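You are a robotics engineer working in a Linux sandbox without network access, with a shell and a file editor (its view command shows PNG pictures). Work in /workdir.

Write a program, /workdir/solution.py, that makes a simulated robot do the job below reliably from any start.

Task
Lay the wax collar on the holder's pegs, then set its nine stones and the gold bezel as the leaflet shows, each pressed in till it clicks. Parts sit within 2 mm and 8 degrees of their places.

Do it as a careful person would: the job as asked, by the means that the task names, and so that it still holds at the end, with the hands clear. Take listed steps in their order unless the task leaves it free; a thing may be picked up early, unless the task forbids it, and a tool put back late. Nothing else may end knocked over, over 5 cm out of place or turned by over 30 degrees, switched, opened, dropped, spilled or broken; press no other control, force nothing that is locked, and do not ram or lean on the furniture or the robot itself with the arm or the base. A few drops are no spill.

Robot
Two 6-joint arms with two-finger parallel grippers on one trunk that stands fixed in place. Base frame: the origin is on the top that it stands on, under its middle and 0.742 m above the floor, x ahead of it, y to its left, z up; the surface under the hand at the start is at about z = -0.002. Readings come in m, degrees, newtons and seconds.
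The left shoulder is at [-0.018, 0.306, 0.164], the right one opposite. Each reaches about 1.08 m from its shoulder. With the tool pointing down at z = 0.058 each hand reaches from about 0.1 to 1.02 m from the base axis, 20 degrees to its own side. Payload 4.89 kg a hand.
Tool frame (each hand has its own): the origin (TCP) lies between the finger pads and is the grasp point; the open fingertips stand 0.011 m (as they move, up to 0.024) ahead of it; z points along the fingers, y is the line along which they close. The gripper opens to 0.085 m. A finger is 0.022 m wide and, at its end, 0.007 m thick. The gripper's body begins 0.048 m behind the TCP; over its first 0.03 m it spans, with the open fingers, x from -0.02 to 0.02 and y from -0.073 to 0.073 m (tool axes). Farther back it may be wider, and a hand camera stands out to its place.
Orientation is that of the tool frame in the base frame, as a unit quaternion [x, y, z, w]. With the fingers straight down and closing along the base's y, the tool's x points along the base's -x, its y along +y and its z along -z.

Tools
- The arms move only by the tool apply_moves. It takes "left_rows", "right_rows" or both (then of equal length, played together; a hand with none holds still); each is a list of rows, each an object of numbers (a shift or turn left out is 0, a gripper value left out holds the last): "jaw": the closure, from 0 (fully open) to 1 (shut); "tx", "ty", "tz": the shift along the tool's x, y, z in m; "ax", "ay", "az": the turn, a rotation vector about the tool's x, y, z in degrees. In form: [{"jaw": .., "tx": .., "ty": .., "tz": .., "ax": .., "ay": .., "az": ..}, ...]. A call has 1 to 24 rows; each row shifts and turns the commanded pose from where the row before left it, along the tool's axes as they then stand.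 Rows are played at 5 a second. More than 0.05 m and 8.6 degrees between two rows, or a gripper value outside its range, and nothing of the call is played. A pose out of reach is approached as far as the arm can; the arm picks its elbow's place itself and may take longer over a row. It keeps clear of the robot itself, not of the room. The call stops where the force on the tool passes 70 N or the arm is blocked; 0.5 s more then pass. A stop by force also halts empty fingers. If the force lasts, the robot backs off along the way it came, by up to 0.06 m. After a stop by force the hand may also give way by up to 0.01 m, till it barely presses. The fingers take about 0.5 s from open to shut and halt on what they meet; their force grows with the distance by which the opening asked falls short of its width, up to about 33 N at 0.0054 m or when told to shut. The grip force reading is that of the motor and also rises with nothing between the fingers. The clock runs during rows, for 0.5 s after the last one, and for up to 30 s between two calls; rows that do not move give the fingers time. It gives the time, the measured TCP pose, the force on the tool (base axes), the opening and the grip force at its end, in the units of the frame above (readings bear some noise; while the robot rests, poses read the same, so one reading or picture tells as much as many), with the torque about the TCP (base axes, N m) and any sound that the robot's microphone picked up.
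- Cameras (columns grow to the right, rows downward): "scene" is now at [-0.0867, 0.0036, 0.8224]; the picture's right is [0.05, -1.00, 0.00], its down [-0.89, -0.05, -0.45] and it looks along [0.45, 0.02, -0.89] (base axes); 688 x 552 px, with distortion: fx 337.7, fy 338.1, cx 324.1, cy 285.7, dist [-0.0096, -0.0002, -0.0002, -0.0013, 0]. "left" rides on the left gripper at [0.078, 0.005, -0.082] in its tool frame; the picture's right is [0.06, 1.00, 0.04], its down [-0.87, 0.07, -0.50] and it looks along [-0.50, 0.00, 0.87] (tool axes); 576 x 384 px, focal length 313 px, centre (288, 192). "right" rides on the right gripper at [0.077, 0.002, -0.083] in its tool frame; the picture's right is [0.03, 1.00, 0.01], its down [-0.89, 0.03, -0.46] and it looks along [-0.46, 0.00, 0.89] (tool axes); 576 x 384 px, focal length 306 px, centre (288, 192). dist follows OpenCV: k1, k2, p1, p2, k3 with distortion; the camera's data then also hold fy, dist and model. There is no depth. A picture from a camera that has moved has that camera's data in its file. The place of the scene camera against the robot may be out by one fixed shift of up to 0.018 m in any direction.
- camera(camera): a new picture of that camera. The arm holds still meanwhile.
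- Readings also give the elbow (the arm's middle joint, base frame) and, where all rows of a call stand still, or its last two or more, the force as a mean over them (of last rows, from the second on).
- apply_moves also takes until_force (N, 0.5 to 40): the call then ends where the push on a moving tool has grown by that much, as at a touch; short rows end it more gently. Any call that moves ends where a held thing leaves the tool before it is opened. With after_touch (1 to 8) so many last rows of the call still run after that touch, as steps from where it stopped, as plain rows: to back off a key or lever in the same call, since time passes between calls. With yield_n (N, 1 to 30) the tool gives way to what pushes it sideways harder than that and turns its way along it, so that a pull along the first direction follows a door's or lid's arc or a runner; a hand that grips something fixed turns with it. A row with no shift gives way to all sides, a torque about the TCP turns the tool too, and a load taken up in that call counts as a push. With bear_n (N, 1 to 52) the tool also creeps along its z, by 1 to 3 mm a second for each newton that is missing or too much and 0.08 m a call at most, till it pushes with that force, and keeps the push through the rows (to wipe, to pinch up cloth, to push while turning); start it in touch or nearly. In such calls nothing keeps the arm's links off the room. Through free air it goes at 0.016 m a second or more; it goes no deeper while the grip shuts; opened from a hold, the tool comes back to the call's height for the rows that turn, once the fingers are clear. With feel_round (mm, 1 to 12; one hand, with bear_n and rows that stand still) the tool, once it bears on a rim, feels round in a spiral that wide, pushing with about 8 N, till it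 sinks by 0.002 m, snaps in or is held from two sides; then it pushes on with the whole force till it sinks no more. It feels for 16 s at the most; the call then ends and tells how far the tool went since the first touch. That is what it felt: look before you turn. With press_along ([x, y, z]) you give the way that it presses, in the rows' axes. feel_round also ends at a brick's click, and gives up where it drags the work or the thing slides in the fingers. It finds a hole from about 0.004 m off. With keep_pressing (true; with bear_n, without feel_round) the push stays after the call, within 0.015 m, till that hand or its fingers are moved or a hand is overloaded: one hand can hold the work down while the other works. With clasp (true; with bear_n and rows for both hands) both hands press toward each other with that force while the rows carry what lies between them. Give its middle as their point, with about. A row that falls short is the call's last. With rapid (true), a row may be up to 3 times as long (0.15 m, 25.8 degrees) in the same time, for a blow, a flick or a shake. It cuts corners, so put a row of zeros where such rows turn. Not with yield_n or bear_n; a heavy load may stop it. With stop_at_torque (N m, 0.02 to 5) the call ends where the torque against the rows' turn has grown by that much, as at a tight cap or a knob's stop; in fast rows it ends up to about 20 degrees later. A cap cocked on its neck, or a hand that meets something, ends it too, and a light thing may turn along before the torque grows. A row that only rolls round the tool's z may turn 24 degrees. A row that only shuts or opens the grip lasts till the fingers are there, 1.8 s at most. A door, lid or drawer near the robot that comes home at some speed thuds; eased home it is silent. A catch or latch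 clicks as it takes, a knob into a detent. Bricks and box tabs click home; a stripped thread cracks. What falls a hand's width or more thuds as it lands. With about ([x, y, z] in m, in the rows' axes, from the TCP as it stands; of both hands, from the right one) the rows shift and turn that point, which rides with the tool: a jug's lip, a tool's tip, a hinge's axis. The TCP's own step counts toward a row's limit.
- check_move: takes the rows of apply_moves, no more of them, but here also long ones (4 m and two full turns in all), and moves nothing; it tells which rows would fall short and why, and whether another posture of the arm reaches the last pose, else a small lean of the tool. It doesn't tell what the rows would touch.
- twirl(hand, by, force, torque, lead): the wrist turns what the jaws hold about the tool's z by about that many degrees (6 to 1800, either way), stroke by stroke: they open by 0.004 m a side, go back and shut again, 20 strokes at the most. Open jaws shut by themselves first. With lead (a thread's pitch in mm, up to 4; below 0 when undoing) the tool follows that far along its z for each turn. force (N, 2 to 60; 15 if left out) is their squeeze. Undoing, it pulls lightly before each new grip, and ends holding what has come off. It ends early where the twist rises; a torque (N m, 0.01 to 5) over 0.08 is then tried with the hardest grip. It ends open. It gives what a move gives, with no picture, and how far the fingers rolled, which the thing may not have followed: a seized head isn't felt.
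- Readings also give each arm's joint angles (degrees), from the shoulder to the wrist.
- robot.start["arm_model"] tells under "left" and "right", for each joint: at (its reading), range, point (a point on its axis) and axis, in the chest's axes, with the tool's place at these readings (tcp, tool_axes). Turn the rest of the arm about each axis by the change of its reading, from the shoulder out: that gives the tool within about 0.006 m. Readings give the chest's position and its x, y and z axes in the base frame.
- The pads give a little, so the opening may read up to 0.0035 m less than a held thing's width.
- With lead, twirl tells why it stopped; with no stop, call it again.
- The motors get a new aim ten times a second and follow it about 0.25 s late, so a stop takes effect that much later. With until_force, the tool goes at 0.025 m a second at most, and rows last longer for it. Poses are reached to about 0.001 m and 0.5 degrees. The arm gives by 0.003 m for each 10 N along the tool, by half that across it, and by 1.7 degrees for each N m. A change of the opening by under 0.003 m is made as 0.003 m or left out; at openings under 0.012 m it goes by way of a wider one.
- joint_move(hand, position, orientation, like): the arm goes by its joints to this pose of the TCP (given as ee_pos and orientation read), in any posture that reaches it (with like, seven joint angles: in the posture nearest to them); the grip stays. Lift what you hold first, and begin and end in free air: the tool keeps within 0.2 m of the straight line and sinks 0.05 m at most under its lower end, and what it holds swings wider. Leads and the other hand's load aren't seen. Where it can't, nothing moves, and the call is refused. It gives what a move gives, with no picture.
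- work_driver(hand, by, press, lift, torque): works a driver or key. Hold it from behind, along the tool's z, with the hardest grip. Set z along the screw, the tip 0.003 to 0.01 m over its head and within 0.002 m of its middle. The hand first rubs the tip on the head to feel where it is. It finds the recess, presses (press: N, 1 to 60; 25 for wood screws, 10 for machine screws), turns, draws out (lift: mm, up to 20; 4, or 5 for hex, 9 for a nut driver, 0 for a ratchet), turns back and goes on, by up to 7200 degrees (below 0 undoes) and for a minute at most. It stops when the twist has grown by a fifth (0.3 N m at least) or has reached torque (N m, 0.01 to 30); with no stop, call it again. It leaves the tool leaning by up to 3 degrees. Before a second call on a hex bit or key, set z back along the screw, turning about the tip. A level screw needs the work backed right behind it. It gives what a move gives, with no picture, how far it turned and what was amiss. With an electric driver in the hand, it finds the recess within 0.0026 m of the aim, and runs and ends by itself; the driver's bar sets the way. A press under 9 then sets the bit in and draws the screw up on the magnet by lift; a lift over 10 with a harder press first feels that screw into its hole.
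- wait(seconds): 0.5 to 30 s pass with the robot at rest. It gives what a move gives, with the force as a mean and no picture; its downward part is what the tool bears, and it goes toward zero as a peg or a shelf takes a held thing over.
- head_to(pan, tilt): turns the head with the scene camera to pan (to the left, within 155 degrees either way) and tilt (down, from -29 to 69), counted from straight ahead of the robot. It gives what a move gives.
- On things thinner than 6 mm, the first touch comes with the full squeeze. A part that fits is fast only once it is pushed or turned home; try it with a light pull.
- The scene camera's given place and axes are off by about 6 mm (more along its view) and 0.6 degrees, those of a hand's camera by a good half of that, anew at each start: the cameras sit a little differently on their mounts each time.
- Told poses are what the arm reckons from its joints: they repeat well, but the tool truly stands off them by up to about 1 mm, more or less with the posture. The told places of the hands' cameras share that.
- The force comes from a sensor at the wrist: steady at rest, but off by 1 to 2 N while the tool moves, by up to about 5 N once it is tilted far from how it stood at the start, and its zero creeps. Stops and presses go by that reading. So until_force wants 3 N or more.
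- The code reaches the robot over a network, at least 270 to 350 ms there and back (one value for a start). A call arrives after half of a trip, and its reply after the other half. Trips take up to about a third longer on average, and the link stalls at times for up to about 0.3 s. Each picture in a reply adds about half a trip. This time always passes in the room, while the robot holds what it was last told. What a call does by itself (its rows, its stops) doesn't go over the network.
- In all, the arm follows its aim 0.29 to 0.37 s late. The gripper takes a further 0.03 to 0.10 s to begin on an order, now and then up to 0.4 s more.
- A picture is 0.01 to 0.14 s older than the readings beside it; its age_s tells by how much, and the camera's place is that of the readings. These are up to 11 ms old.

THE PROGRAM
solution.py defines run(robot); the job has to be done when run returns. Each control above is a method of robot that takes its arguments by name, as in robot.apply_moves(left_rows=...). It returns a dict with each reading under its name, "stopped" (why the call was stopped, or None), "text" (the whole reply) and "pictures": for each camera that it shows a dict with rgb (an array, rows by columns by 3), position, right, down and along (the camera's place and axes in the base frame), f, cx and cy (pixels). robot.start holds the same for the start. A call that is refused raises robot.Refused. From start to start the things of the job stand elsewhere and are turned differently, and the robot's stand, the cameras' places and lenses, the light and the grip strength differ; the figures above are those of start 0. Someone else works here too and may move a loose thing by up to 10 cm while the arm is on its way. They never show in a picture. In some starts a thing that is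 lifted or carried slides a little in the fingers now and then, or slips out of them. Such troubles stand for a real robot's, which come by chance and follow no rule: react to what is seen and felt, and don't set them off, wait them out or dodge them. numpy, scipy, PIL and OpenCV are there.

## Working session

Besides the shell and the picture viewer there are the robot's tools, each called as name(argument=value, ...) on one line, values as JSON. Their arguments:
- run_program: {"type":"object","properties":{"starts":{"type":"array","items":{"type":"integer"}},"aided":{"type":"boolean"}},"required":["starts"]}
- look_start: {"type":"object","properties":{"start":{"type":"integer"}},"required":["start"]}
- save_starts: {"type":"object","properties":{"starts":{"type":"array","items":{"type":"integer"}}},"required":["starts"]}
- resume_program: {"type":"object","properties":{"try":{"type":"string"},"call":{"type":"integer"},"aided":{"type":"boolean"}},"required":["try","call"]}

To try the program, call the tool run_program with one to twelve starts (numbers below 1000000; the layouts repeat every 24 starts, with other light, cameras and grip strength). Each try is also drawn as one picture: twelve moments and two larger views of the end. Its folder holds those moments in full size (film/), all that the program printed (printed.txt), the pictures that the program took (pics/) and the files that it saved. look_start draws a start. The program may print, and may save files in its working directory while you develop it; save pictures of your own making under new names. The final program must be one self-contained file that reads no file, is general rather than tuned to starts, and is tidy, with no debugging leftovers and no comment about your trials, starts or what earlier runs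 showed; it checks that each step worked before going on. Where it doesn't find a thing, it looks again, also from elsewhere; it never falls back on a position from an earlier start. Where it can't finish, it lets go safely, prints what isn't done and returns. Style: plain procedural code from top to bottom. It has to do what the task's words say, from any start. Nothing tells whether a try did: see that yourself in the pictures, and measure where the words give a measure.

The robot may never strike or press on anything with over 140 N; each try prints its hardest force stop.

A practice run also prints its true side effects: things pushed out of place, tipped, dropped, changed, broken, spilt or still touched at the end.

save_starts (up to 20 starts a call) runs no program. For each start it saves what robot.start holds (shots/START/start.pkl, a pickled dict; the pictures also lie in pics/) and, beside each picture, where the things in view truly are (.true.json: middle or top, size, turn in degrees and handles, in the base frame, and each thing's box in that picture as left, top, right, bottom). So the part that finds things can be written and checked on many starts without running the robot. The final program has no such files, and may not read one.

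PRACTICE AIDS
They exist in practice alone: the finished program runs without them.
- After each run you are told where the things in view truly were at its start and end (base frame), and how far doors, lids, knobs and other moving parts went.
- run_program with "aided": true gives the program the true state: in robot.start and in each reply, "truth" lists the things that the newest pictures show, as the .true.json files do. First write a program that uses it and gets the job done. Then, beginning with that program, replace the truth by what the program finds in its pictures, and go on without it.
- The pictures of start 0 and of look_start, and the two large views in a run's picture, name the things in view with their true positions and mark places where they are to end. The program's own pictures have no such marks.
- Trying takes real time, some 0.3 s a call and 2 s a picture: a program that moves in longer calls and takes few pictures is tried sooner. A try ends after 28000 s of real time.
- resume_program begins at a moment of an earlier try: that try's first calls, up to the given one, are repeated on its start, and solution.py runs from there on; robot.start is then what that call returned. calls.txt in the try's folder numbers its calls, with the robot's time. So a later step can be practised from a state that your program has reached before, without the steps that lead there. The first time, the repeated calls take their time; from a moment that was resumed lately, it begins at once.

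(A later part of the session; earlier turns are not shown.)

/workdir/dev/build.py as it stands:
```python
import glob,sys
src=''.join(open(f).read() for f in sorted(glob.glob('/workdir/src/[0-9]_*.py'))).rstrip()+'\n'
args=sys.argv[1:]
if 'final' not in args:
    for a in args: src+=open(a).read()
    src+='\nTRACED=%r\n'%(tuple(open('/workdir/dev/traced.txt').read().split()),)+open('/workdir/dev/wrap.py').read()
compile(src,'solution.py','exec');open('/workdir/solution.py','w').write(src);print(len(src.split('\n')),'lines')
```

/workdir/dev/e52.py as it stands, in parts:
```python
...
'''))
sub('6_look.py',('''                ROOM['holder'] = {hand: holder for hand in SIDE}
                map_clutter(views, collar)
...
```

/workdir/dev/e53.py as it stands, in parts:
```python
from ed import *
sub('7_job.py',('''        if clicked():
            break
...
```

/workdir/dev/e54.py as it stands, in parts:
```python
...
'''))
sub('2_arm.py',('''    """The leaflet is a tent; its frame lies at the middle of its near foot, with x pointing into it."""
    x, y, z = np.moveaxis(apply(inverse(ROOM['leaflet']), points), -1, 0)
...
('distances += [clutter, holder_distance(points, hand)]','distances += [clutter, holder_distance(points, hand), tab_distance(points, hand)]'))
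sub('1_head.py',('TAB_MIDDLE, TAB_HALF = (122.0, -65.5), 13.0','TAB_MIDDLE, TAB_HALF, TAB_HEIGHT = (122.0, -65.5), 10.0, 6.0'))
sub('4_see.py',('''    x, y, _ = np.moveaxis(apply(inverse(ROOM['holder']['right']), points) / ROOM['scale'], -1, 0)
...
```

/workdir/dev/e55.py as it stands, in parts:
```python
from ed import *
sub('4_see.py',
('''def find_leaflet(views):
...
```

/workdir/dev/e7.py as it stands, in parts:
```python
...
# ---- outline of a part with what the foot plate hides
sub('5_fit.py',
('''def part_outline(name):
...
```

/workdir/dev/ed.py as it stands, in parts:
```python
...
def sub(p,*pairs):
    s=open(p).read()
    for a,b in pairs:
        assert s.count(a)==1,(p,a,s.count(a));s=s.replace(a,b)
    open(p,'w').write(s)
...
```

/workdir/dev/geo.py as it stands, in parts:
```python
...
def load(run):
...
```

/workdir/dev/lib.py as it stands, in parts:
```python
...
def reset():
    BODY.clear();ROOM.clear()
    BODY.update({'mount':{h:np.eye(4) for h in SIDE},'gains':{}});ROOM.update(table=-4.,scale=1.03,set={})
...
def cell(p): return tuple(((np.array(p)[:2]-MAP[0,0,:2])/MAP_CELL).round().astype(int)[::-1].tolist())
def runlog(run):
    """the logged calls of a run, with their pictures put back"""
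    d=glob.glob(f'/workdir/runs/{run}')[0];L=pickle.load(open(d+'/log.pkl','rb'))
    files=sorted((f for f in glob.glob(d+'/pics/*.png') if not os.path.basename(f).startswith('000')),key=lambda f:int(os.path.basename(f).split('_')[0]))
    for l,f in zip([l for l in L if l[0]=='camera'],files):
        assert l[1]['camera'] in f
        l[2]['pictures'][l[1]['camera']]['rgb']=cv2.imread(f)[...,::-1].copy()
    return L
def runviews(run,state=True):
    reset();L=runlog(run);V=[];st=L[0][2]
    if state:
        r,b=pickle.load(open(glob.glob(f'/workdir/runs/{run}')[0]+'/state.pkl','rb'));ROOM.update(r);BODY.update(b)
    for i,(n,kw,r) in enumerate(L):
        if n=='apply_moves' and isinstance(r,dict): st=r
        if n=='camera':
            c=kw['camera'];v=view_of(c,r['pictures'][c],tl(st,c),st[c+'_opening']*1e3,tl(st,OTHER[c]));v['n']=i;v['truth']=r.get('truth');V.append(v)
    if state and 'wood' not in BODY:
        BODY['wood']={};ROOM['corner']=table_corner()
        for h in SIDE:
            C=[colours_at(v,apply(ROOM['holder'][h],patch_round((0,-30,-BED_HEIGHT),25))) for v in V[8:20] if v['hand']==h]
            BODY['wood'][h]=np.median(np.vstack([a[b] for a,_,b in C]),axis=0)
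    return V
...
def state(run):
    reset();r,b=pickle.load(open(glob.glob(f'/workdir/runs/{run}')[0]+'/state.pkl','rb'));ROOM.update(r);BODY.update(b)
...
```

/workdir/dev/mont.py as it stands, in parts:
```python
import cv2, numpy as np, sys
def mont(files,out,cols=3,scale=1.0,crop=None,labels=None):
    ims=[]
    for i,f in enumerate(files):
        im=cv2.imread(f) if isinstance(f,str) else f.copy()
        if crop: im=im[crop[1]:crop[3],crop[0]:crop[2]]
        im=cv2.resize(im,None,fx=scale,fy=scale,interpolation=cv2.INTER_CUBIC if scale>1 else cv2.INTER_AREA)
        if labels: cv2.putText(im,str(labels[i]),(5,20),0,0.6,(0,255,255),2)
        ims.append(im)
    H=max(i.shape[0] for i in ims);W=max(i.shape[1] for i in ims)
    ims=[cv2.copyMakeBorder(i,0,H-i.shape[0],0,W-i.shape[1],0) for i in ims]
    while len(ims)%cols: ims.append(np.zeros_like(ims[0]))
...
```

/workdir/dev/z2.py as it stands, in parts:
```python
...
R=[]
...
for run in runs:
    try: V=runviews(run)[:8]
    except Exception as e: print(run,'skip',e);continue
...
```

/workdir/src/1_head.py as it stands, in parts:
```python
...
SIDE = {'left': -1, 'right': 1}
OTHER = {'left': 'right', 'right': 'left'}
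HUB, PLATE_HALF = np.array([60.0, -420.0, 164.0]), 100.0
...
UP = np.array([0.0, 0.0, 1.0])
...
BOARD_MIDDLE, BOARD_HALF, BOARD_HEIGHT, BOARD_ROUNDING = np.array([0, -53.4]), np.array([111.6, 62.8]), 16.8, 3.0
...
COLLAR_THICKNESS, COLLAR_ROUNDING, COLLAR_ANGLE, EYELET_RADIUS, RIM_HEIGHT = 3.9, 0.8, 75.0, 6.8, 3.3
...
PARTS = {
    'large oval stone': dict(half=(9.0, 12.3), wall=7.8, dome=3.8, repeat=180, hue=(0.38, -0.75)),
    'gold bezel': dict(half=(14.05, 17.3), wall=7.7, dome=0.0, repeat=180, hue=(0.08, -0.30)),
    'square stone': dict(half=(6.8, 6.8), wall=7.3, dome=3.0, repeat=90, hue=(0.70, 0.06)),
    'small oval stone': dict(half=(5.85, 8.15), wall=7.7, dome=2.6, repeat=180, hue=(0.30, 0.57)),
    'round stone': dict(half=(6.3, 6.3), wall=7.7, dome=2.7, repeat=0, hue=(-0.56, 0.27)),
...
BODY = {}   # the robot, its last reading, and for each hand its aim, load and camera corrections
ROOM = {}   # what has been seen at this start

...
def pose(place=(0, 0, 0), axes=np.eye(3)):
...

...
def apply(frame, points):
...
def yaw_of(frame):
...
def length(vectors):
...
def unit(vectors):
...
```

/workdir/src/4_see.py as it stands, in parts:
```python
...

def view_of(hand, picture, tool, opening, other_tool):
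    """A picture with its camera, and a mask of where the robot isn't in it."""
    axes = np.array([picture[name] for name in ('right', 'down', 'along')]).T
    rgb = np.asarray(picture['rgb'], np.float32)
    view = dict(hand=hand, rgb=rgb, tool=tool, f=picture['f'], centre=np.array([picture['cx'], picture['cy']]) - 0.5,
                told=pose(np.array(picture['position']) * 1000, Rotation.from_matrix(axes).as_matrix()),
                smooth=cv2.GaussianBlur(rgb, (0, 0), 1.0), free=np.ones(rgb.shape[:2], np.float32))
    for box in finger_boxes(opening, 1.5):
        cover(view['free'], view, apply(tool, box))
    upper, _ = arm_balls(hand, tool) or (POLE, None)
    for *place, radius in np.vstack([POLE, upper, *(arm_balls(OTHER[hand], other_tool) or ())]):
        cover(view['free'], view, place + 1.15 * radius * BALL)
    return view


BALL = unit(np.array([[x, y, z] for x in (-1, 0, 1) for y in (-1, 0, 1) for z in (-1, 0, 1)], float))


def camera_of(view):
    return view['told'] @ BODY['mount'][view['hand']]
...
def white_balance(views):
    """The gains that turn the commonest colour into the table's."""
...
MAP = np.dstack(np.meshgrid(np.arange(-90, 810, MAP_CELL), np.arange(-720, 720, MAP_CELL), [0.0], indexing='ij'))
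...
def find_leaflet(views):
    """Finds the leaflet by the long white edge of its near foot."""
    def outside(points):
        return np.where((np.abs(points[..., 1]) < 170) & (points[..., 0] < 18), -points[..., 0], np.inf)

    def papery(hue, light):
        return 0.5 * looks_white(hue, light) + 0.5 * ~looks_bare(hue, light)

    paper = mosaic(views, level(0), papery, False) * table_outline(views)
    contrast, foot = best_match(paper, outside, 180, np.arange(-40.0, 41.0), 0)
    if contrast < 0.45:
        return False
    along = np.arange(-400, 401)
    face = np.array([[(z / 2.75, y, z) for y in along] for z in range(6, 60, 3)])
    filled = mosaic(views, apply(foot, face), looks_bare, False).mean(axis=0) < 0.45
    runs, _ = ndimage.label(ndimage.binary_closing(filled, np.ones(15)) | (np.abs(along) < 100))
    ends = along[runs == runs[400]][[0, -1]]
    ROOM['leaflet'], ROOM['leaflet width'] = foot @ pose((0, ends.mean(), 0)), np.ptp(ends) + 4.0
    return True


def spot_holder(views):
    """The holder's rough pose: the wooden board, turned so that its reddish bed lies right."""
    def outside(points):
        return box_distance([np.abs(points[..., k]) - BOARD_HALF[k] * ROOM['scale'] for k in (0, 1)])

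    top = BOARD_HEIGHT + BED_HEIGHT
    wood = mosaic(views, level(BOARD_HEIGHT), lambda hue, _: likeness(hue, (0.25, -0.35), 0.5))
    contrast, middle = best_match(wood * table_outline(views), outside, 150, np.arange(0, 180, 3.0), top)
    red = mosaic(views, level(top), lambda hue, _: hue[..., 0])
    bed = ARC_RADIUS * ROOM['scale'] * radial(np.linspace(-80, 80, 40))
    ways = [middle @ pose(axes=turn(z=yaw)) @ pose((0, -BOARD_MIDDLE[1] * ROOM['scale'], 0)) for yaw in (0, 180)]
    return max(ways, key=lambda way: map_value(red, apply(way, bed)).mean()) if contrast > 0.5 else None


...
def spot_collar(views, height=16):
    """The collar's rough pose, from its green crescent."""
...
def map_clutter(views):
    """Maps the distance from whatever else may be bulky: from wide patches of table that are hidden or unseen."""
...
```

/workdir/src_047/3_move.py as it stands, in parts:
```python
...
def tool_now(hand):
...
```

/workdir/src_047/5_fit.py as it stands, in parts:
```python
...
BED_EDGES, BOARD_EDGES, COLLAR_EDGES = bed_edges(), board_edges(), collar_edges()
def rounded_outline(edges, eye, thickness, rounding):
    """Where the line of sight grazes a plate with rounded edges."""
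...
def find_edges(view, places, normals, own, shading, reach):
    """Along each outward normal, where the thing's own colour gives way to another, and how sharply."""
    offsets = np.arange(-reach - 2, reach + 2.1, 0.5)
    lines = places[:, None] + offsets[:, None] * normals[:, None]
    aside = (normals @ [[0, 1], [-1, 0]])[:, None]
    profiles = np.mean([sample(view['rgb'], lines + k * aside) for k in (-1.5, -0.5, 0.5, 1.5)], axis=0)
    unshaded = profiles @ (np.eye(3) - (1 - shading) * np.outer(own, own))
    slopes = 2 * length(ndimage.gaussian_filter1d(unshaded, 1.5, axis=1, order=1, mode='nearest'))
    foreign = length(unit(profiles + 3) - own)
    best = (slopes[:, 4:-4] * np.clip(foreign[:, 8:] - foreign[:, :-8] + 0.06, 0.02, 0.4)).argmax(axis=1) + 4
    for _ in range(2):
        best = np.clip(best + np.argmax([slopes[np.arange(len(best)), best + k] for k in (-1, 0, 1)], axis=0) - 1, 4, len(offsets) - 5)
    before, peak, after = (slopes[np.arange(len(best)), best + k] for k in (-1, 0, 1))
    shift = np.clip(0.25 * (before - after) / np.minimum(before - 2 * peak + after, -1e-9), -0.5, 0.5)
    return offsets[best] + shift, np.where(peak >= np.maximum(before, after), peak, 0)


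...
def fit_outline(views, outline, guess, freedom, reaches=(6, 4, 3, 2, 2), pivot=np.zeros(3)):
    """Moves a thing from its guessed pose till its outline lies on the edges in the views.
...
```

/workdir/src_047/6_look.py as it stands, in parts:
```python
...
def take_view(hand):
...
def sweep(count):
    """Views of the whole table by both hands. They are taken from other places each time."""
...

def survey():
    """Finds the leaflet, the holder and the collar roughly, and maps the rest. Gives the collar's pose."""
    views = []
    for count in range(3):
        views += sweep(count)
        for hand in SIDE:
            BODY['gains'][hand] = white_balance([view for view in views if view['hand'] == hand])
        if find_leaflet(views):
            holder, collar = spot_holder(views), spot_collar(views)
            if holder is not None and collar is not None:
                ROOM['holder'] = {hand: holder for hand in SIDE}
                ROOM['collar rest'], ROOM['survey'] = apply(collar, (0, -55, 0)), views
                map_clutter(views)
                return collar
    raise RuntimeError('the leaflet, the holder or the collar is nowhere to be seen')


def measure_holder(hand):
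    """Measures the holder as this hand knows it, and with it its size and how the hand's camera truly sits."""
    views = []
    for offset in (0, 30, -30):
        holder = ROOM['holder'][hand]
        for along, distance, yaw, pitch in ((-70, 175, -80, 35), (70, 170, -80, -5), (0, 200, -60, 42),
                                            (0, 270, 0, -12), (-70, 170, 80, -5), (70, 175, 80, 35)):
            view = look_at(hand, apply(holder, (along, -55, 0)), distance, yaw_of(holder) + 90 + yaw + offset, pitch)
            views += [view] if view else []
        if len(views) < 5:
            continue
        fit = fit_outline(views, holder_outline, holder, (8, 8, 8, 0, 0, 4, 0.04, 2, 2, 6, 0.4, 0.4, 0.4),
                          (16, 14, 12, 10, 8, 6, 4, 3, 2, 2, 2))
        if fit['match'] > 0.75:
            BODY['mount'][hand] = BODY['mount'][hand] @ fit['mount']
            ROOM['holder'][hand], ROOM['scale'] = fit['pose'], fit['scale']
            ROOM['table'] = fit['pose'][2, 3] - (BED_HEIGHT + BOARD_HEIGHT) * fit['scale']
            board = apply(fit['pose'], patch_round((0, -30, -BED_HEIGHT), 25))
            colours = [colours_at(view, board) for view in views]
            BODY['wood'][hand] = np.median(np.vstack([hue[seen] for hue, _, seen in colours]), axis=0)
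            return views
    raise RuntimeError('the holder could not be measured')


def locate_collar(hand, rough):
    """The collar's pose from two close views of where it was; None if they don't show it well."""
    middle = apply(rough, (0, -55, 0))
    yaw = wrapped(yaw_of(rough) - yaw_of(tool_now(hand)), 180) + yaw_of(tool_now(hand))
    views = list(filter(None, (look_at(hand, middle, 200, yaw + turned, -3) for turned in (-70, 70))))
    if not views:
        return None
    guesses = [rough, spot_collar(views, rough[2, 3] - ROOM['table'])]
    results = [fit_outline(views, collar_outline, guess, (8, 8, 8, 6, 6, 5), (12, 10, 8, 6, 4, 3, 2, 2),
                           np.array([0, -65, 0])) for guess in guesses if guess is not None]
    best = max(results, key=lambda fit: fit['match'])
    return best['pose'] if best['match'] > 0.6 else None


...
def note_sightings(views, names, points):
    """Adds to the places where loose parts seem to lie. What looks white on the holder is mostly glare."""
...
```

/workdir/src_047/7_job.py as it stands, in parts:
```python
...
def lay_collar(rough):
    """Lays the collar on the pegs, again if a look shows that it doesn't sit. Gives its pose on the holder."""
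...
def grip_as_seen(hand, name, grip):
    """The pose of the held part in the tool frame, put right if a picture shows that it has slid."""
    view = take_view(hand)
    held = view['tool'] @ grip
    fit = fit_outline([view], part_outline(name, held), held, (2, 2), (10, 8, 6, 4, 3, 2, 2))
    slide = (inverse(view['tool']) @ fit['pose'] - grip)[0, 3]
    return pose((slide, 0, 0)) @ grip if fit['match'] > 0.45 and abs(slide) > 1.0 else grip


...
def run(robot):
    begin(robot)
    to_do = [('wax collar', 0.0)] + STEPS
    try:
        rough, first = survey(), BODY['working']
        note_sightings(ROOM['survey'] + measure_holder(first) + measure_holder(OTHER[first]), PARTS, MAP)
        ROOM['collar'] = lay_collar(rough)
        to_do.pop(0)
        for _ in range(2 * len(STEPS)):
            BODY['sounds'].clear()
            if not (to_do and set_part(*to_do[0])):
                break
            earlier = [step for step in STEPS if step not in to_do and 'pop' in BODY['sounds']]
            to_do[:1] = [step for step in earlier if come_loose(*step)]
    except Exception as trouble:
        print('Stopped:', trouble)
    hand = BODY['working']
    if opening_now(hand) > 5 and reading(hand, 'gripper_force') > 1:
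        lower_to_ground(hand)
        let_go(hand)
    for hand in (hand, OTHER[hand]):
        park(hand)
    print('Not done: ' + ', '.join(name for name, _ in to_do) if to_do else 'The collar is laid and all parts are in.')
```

```bash
cd /workdir/dev && python - <<'E'
s=open('lib.py').read()
s=s.replace("def runlog(run):","def runlog(run,most=999):").replace("zip([l for l in L if l[0]=='camera'],files):","zip([l for l in L if l[0]=='camera'],files[:most]):")
s=s.replace("def runviews(run,state=True):\n    reset();L=runlog(run)","def runviews(run,state=True,most=999,span=(0,9999)):\n    reset();L=runlog(run,most)").replace("        if n=='camera':\n            c=kw","        if n=='camera' and len(V)<most and span[0]<=i<=span[1]:\n            c=kw").replace("if state and 'wood' not in BODY:","if state and 'wood' not in BODY and most>20:")
open('lib.py','w').write(s)
E
sed -i 's/runviews(run)\[:8\]/runviews(run,most=8)/' z2.py; export OMP_NUM_THREADS=1 OPENBLAS_NUM_THREADS=1; (timeout 520 python z2.py 0 > a.txt 2>&1 & timeout 520 python z2.py 1 > b.txt 2>&1; wait); cat a.txt b.txt | wc -l; cat a.txt b.txt | grep -v skip > c.txt; for k in 2 5 8; do sort -n -k$k c.txt | head -2; echo; done;  for k in 3 6 9; do sort -rn -k$k c.txt | head -2; echo; done; grep 154 c.txt; sed 's/.*w[0-9]* \[\([^]]*\)\].*/\1/' c.txt | awk '{if ($1*$1+$2*$2>64 || $3*$3>16) print NR,$0}'
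```

```text
70
042_start104 0.57 0.29 | 0.76 0.28 | 0.82 0.05 w396 [-4.  3. -0.] [ 112. -410.]
046_start148 0.57 0.20 | 0.73 0.19 | 0.60 0.03 w426 [2. 2. 0.] [-66. 182.]

047_start157 0.82 0.22 | 0.53 0.15 | 0.82 0.03 w397 [ 2. -4. -1.] [406. 568.]
047_start154 0.79 0.24 | 0.54 0.20 | 0.80 0.01 w462 [ 253. -511.  -12.] [432. 598.]

042_start114 0.77 0.18 | 0.60 0.17 | 0.53 0.04 w423 [-4.  1. -0.] [576. 294.]
044_start138 0.83 0.29 | 0.72 0.21 | 0.53 0.04 w426 [ 0. -1. -0.] [606. 290.]

046_start147 0.82 0.37 | 0.89 0.30 | 0.78 0.06 w453 [0. 2. 1.] [ 44. 370.]
046_start152 0.88 0.36 | 0.79 0.21 | 0.82 0.06 w398 [ 2.  2. -0.] [-56. 190.]

034_start22 0.90 0.28 | 0.87 0.43 | 0.76 0.07 w451 [-3.  1. -1.] [  26. -250.]
044_start137 0.80 0.24 | 0.74 0.40 | 0.71 0.05 w454 [ 2. -0. -0.] [-46. 118.]

047_start159 0.63 0.26 | 0.66 0.16 | 0.73 0.13 w411 [ 1. -1. -1.] [  -6. -638.]
046_start111 0.75 0.32 | 0.85 0.20 | 0.80 0.13 w412 [2. 0. 1.] [-44. 108.]

047_start154 0.79 0.24 | 0.54 0.20 | 0.80 0.01 w462 [ 253. -511.  -12.] [432. 598.]
49 13. -2.  1.
67  253. -511.  -12.
```

```bash
cd /workdir/dev && python - <<'E'
import pickle,glob
o=[]
for l in open('c.txt'):
    r=l.split()[0];R,B=pickle.load(open(f'/workdir/runs/{r}/state.pkl','rb'));o.append((round(float(R['scale']),3),l.split()[4],r[9:]))
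print(' '.join('%s:%s'%x[:2] for x in sorted(o)))
E
sed -n 49p c.txt; python dig.py -a 047_start157 | head -4
```

```text
0.989:0.88 0.991:0.79 0.991:0.88 0.991:0.88 0.993:0.69 0.993:0.85 1.0:0.80 1.0:0.90 1.001:0.77 1.001:0.81 1.001:0.84 1.004:0.83 1.004:0.86 1.004:0.88 1.015:0.74 1.015:0.87 1.018:0.81 1.018:0.82 1.018:0.86 1.018:0.89 1.019:0.79 1.021:0.79 1.023:0.74 1.024:0.66 1.024:0.83 1.025:0.82 1.026:0.67 1.026:0.79 1.026:0.81 1.026:0.81 1.027:0.80 1.027:0.84 1.027:0.85 1.027:0.85 1.027:0.86 1.027:0.88 1.028:0.80 1.028:0.80 1.028:0.82 1.029:0.80 1.03:0.54 1.032:0.58 1.033:0.75 1.033:0.76 1.033:0.79 1.034:0.76 1.035:0.80 1.047:0.69 1.047:0.70 1.047:0.71 1.048:0.70 1.049:0.53 1.049:0.73 1.05:0.73 1.05:0.74 1.051:0.74 1.051:0.80 1.052:0.71 1.052:0.74 1.053:0.63 1.054:0.67 1.059:0.70 1.059:0.70 1.061:0.71 1.061:0.72 1.061:0.72 1.062:0.60 1.062:0.62 1.062:0.70 1.064:0.63
043_start141 0.84 0.20 | 0.62 0.25 | 0.69 0.03 w446 [13. -2.  1.] [-82. 106.]
== /workdir/runs/047_start157
33 measure_ l .92 s1.05 363.0 14.2 21.7 y-88.7
52 measure_ r .92 s1.05 362.5 14.5 21.9 y-88.6
75 lay_coll < locr .86 .86 taker .83 h-1.2 light carryr .93 h0.5 locr .86 .86 taker .92 h-1.8 light carryr .91 h-0.0 locr .86 .86
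```

```bash
cd /workdir/dev && cat > e56.py <<'E'
from ed import *
sub('4_see.py',
("BOARD_HALF[k] * ROOM['scale'] for k in (0, 1)])","BOARD_HALF[k] * ROOM['scale'] - 2 for k in (0, 1)])"),
("if contrast > 0.5 else None","if contrast > 0.35 else None"),
("if contrast < 0.45:","if contrast < 0.42:"))
s=open('6_look.py').read()
i=s.index('def survey():');j=s.index('def measure_holder(hand):');k=s.index('def locate_collar(')
m=s[j:k].replace('''    raise RuntimeError('the holder could not be measured')''','    return []').replace('''    """Measures the holder as this hand knows it, and with it its size and how the hand's camera truly sits."""''','''    """Measures the holder as this hand knows it, and with it its size and how the hand's camera truly sits.

    Gives the views, or none if the holder's outline can't be fitted to them.
    """''')
new='''def survey():
    """Finds the leaflet and the holder, maps the rest and notes where parts seem to lie. Gives the collar's pose."""
    views = []
    for count in range(3):
        views += sweep(count)
        for hand in SIDE:
            BODY['gains'][hand] = white_balance([view for view in views if view['hand'] == hand])
        if not find_leaflet(views):
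            continue
        holder, collar = spot_holder(views), spot_collar(views)
        if holder is None or collar is None:
            continue
        ROOM['holder'] = {hand: holder for hand in SIDE}
        ROOM['collar rest'], ROOM['survey'] = apply(collar, (0, -55, 0)), views
        map_clutter(views)
        first, second = map(measure_holder, (BODY['working'], OTHER[BODY['working']]))
        if first and second:
            note_sightings(views + first + second, PARTS, MAP)
            return collar
    raise RuntimeError('the leaflet, the holder or the collar is nowhere to be seen')


'''
open('6_look.py','w').write(s[:i]+m+new+s[k:])
sub('7_job.py',('''        rough, first = survey(), BODY['working']
        note_sightings(ROOM['survey'] + measure_holder(first) + measure_holder(OTHER[first]), PARTS, MAP)
        ROOM['collar'] = lay_collar(rough)
''','''        ROOM['collar'] = lay_collar(survey())
'''))
E
python e56.py; cat tr.py; python tr.py 047_start157 "wax collar model" 85 150 | cut -c1-150; sed -n '/lay_collar/,/set_part/p' ../runs/047_start157/trace.txt | grep -v "open_to\|travel" | cut -c1-210 | head -40
```

```text
"""tr.py RUN NAME n0 n1: true places"""
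import pickle,sys,glob
L=pickle.load(open(glob.glob('/workdir/runs/'+sys.argv[1])[0]+'/log.pkl','rb'));seen=set()
for i,l in enumerate(L):
    if isinstance(l[2],dict) and l[2].get('truth'):
        for t in l[2]['truth']:
            k=(*[round(x*1e3) for x in t['centre']],'y%d'%t['yaw'],'t%d'%t.get('tilt',0))
            if t['name']==sys.argv[2] and k not in seen:
                seen.add(k)
                if int(sys.argv[3])<=i<=int(sys.argv[4]): print(i,*k,end=' | ')
print()
92 215 294 10 y-84 t0 | 93 215 294 26 y-84 t0 | 95 304 13 44 y-89 t0 | 97 304 13 38 y-89 t0 | 98 304 13 29 y-89 t5 | 99 303 13 26 y-89 t0 | 117 303 13
  75 lay_collar(<268.6 297.0 12.0 y-87.0 t0.0>) -> <-0.0 0.1 0.0 y-0.3 t0.0>
  75  locate_collar(right <268.6 297.0 12.0 y-87.0 t0.0>) -> <273.4 300.0 10.4 y-83.6 t0.6>
  75   look_at(right [213.65, 294.09, 12.0] 200 23.00 -3) -> view
  78   look_at(right [213.65, 294.09, 12.0] 200 163.00 -3) -> view
  81   spot_collar((view view) 18.70) -> <275.4 300.0 12.0 y-84.0 t0.0>
  81   fit_outline((view view) collar_outline <268.6 297.0 12.0 y-87.0 t0.0>) -> {pose:<273.4 300.0 10.4 y-83.6 t0.6> scale:1.05 match:0.86}
  81   fit_outline((view view) collar_outline <275.4 300.0 12.0 y-84.0 t0.0>) -> {pose:<273.4 300.0 10.4 y-83.6 t0.6> scale:1.05 match:0.86}
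  86  take_collar(right <273.4 300.0 10.4 y-83.6 t0.6> <0.0 92.3 19.0 y-0.0 t0.0> 40.08) -> True
  86   glide(right <181.8 289.7 38.2 y-83.6 t0.6> 8.00) -> True | <181.1 290.0 38.1 y-83.8 t0.6> F[0.0, 0.4, 0.2] op47.2 g0.2  
  88   fit_outline((view) collar_outline <273.4 300.0 10.4 y-83.6 t0.6>) -> {pose:<273.4 300.3 10.6 y-83.8 t0.5> scale:1.05 match:0.83}
  88   lower_until_touch(right <181.8 289.7 30.2 y-83.6 t0.6> 2) -> -1.23
  88    glide(right <181.8 289.7 28.2 y-83.6 t0.6> 1.50 until_force=3) -> True | <182.3 289.8 29.0 y-83.8 t0.5> F[0.3, 0.1, 0.3] op47.2 g0.1  
  89   glide(right <182.0 289.7 29.7 y-83.7 t0.6>) -> True | <182.3 290.0 29.7 y-83.8 t0.5> F[0.0, 0.0, 0.0] op47.2 g0.1  
  90   grip_lightly(right 40.08) -> True
  93  carry_collar(right <0.2 91.8 18.3 y-0.2 t0.1>) -> <363.3 14.8 26.0 y-88.7 t0.0>
  93   glide(right <182.1 289.8 45.7 y-83.7 t0.5> 3.00) -> True | <182.4 289.8 45.6 y-83.8 t0.6> F[0.0, 0.6, -0.6] op40.0 g1.3  
  97   fit_outline((view) collar_outline <363.2 14.7 45.5 y-88.6 t0.2>) -> {pose:<363.3 15.4 47.0 y-88.1 t0.8> scale:1.05 match:0.93}
  97   glide(right <270.8 12.6 58.4 y-89.3 t1.0> 5.00) -> True | <271.4 12.3 58.1 y-89.3 t0.7> F[0.3, 1.0, -0.1] op40.0 g1.8  
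  98   lower_until_touch(right <270.8 12.6 44.4 y-89.3 t1.0> 0.50) -> 0.50
  98    glide(right <270.8 12.6 43.9 y-89.3 t1.0> 1.50 until_force=3) -> True | <271.5 13.1 44.9 y-89.4 t0.9> F[0.5, 0.7, 1.6] op40.0 g2.3  
 100  glide(right <271.2 12.8 74.9 y-89.3 t0.9> 8.00) -> True | <271.1 13.0 74.7 y-89.4 t0.9> F[0.2, 0.4, -0.7] op48.0 g0.1  
 101  locate_collar(right <363.3 14.8 26.0 y-88.7 t0.0>) -> <363.0 15.0 27.2 y-88.6 t0.6>
 101   look_at(right [308.31, 13.55, 26.04] 200 -158.68 -3) -> view
 106   look_at(right [308.31, 13.55, 26.04] 200 -18.68 -3) -> view
 110   spot_collar((view view) 32.74) -> <363.6 15.0 26.0 y-87.0 t0.0>
 110   fit_outline((view view) collar_outline <363.3 14.8 26.0 y-88.7 t0.0>) -> {pose:<363.0 15.0 27.2 y-88.6 t0.6> scale:1.05 match:0.86}
 110   fit_outline((view view) collar_outline <363.6 15.0 26.0 y-87.0 t0.0>) -> {pose:<363.0 15.0 27.2 y-88.6 t0.6> scale:1.05 match:0.86}
 113  take_collar(right <363.0 15.0 27.2 y-88.6 t0.6> <0.0 92.3 19.0 y-0.0 t0.0> 40.08) -> True
 113   glide(right <270.5 12.6 53.6 y-88.6 t0.6> 8.00) -> True | <270.4 12.3 53.5 y-88.5 t0.5> F[0.3, 0.0, 0.1] op46.8 g0.0  
 115   fit_outline((view) collar_outline <363.0 15.0 27.2 y-88.6 t0.6>) -> {pose:<363.2 15.1 27.3 y-88.6 t0.6> scale:1.05 match:0.92}
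 115   lower_until_touch(right <270.5 12.6 45.6 y-88.6 t0.6> 2) -> -1.76
 115    glide(right <270.5 12.6 43.6 y-88.6 t0.6> 1.50 until_force=3) -> True | <270.4 12.0 43.8 y-88.5 t0.5> F[0.2, 0.1, -0.2] op46.8 g0.0  
 116   glide(right <270.5 12.3 44.6 y-88.6 t0.5>) -> True | <270.4 12.2 44.7 y-88.5 t0.5> F[0.5, 0.2, -0.3] op46.8 g0.0  
 117   grip_lightly(right 40.08) -> True
 124  carry_collar(right <0.3 92.5 17.9 y0.1 t0.1>) -> <362.7 14.8 25.6 y-88.6 t0.0>
 124   glide(right <270.5 12.3 60.7 y-88.6 t0.5> 3.00) -> True | <270.5 12.1 61.2 y-88.5 t0.5> F[-0.3, 0.4, -1.0] op40.0 g2.2  
 128   fit_outline((view) collar_outline <361.9 14.8 46.4 y-88.6 t0.2>) -> {pose:<361.3 15.3 46.0 y-88.1 t0.3> scale:1.05 match:0.91}
 128   glide(right <270.6 12.3 58.3 y-89.1 t0.3> 5.00) -> True | <270.2 12.1 58.3 y-89.1 t0.3> F[0.2, 0.0, 0.4] op40.0 g1.6  
 129   lower_until_touch(right <270.6 12.3 44.3 y-89.1 t0.3> 0.50) -> -0.01
 129    glide(right <270.6 12.3 43.8 y-89.1 t0.3> 1.50 until_force=3) -> True | <270.9 12.4 44.3 y-89.0 t0.3> F[-0.5, 0.6, -0.2] op40.0 g2.5  
```

```bash
cd /workdir/dev && cat > z3.py <<'E'
from lib import *
import re
Z=[]
for d in sorted(glob.glob('/workdir/runs/04[2-7]_*')+glob.glob('/workdir/runs/03[46]_*')):
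    R,B=pickle.load(open(d+'/state.pkl','rb'))
    if 'collar' not in R: continue
    for l in open(d+'/trace.txt'):
        m=re.match(r' *(\d+) +locate_collar\((\w+) .*-> <(\S+) (\S+) (\S+) y(\S+) t(\S+)>',l)
        if m:
            H=R['holder'][m[2]];e=np.array(m.groups()[2:5],float)-H[:3,3]-UP*COLLAR_THICKNESS*R['scale']
            if length(e)<15: Z.append((length(e),d[14:],m[1],e.round(1),round(float(m[6])-yaw_of(H),1),m[7]))
print(len(Z),np.mean([z[3] for z in Z],axis=0),np.std([z[3] for z in Z],axis=0))
for z in sorted(Z,key=lambda z:-z[0])[:10]: print(*z[1:])
E
python z3.py; python tr.py 047_start157 "wax collar model" 99 250
```

```text
98 [-0.03  0.09  0.42] [0.4  1.55 0.87]
044_start133 103 [-2.1 -8.9  8.7] -7.3 4.9
034_start21 101 [-2.  12.2  0. ] 7.6 0.1
047_start157 101 [0.5 0.5 1.2] 0.0 0.6
044_start132 452 [-0.2  1.   0.1] -0.2 0.3
045_start140 141 [-0.1 -0.9  0.5] 0.1 0.3
045_start144 104 [0.6 0.3 0.7] -0.0 0.2
047_start148 204 [0.5 0.3 0.6] 0.2 0.6
046_start146 147 [0.1 0.4 0.7] -0.1 0.9
034_start17 103 [-0.6  0.2  0.4] 0.1 0.2
042_start112 108 [0.5 0.5 0.4] -0.0 0.2
99 303 13 26 y-89 t0 | 117 303 13 25 y-89 t0 | 124 303 13 42 y-89 t0 | 126 302 13 45 y-89 t1 | 128 303 13 39 y-89 t1 | 129 303 13 27 y-89 t2 | 184 303 12 25 y-89 t0 | 
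```

```bash
cd /workdir/dev && python build.py final && awk 'length>120{print FILENAME":"NR": "length": "$0}' ../solution.py; python - <<'E'
import ast,collections
s=open('/workdir/solution.py').read();t=ast.parse(s)
loads=collections.Counter(n.id for n in ast.walk(t) if isinstance(n,ast.Name) and isinstance(n.ctx,ast.Load))
for n in t.body:
    names=[n.name] if isinstance(n,ast.FunctionDef) else [x.id for x in ast.walk(n) if isinstance(x,ast.Name) and isinstance(x.ctx,ast.Store)]
    for x in names:
        if not loads[x]: print('unused',x)
for f in ast.walk(t):
    if isinstance(f,ast.FunctionDef):
        L={n.id for n in ast.walk(f) if isinstance(n,ast.Name) and isinstance(n.ctx,ast.Load)}
        S={n.id for n in ast.walk(f) if isinstance(n,ast.Name) and isinstance(n.ctx,ast.Store)}|{a.arg for a in f.args.args}
        if S-L-{'_'}: print(f.name,S-L)
E
```

```text
1630 lines
../solution.py:202: 123:                         (HUB + 138 * aside, elbow + 138 * aside, 50, 11), (elbow + 27 * aside, elbow + 147 * aside, 55, 4))
../solution.py:749: 121:     return [bed, (rounded_outline(BOARD_EDGES, eye, BOARD_HEIGHT, BOARD_ROUNDING), tangents, points - 6 * normals, 0.15)]
../solution.py:754: 122:     return [(rounded_outline(COLLAR_EDGES, eye, COLLAR_THICKNESS, COLLAR_ROUNDING), tangents, points - 2 * normals, 0.15)]
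../solution.py:799: 135:         best = np.clip(best + np.argmax([slopes[np.arange(len(best)), best + k] for k in (-1, 0, 1)], axis=0) - 1, 4, len(offsets) - 5)
../solution.py:1229: 122:         fit = fit_outline([take_view(hand)], collar_outline, tool_now(hand) @ grip, (0.6, 0.6, 0.4, 2, 2, 1), pivot=pivot)
unused run
```

```bash
cd /workdir/dev && cat > e57.py <<'E'
from ed import *
sub('2_arm.py',('''                        (HUB + 138 * aside, elbow + 138 * aside, 50, 11), (elbow + 27 * aside, elbow + 147 * aside, 55, 4))''',
'''                        (HUB + 138 * aside, elbow + 138 * aside, 50, 11),
                        (elbow + 27 * aside, elbow + 147 * aside, 55, 4))'''))
sub('5_fit.py',
('''    return [bed, (rounded_outline(BOARD_EDGES, eye, BOARD_HEIGHT, BOARD_ROUNDING), tangents, points - 6 * normals, 0.15)]''',
'''    board = rounded_outline(BOARD_EDGES, eye, BOARD_HEIGHT, BOARD_ROUNDING)
    return [bed, (board, tangents, points - 6 * normals, 0.15)]'''),
('''    return [(rounded_outline(COLLAR_EDGES, eye, COLLAR_THICKNESS, COLLAR_ROUNDING), tangents, points - 2 * normals, 0.15)]''',
'''    rim = rounded_outline(COLLAR_EDGES, eye, COLLAR_THICKNESS, COLLAR_ROUNDING)
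    return [(rim, tangents, points - 2 * normals, 0.15)]'''),
('''    for _ in range(2):
        best = np.clip(best + np.argmax([slopes[np.arange(len(best)), best + k] for k in (-1, 0, 1)], axis=0) - 1, 4, len(offsets) - 5)
    before, peak, after = (slopes[np.arange(len(best)), best + k] for k in (-1, 0, 1))
''','''    rows, beside = np.arange(len(best)), np.array([[-1], [0], [1]])
    for _ in range(2):
        best = np.clip(best + slopes[rows, best + beside].argmax(axis=0) - 1, 4, len(offsets) - 5)
    before, peak, after = slopes[rows, best + beside]
'''))
sub('7_job.py',
('''        fit = fit_outline([take_view(hand)], collar_outline, tool_now(hand) @ grip, (0.6, 0.6, 0.4, 2, 2, 1), pivot=pivot)
''','''        view = take_view(hand)
        fit = fit_outline([view], collar_outline, view['tool'] @ grip, (0.6, 0.6, 0.4, 2, 2, 1), pivot=pivot)
'''))
B="BALL = unit(np.array([[x, y, z] for x in (-1, 0, 1) for y in (-1, 0, 1) for z in (-1, 0, 1)], float))\n\n\n"
sub('4_see.py',(B,''),("def view_of(","BALL = unit(np.array(list(product((-1.0, 0.0, 1.0), repeat=3))))\n\n\ndef view_of("))
sub('1_head.py',("# what has been seen at this start","# what has been seen of the room and of the work"))
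E
python e57.py && python build.py
```

```text
1700 lines
```

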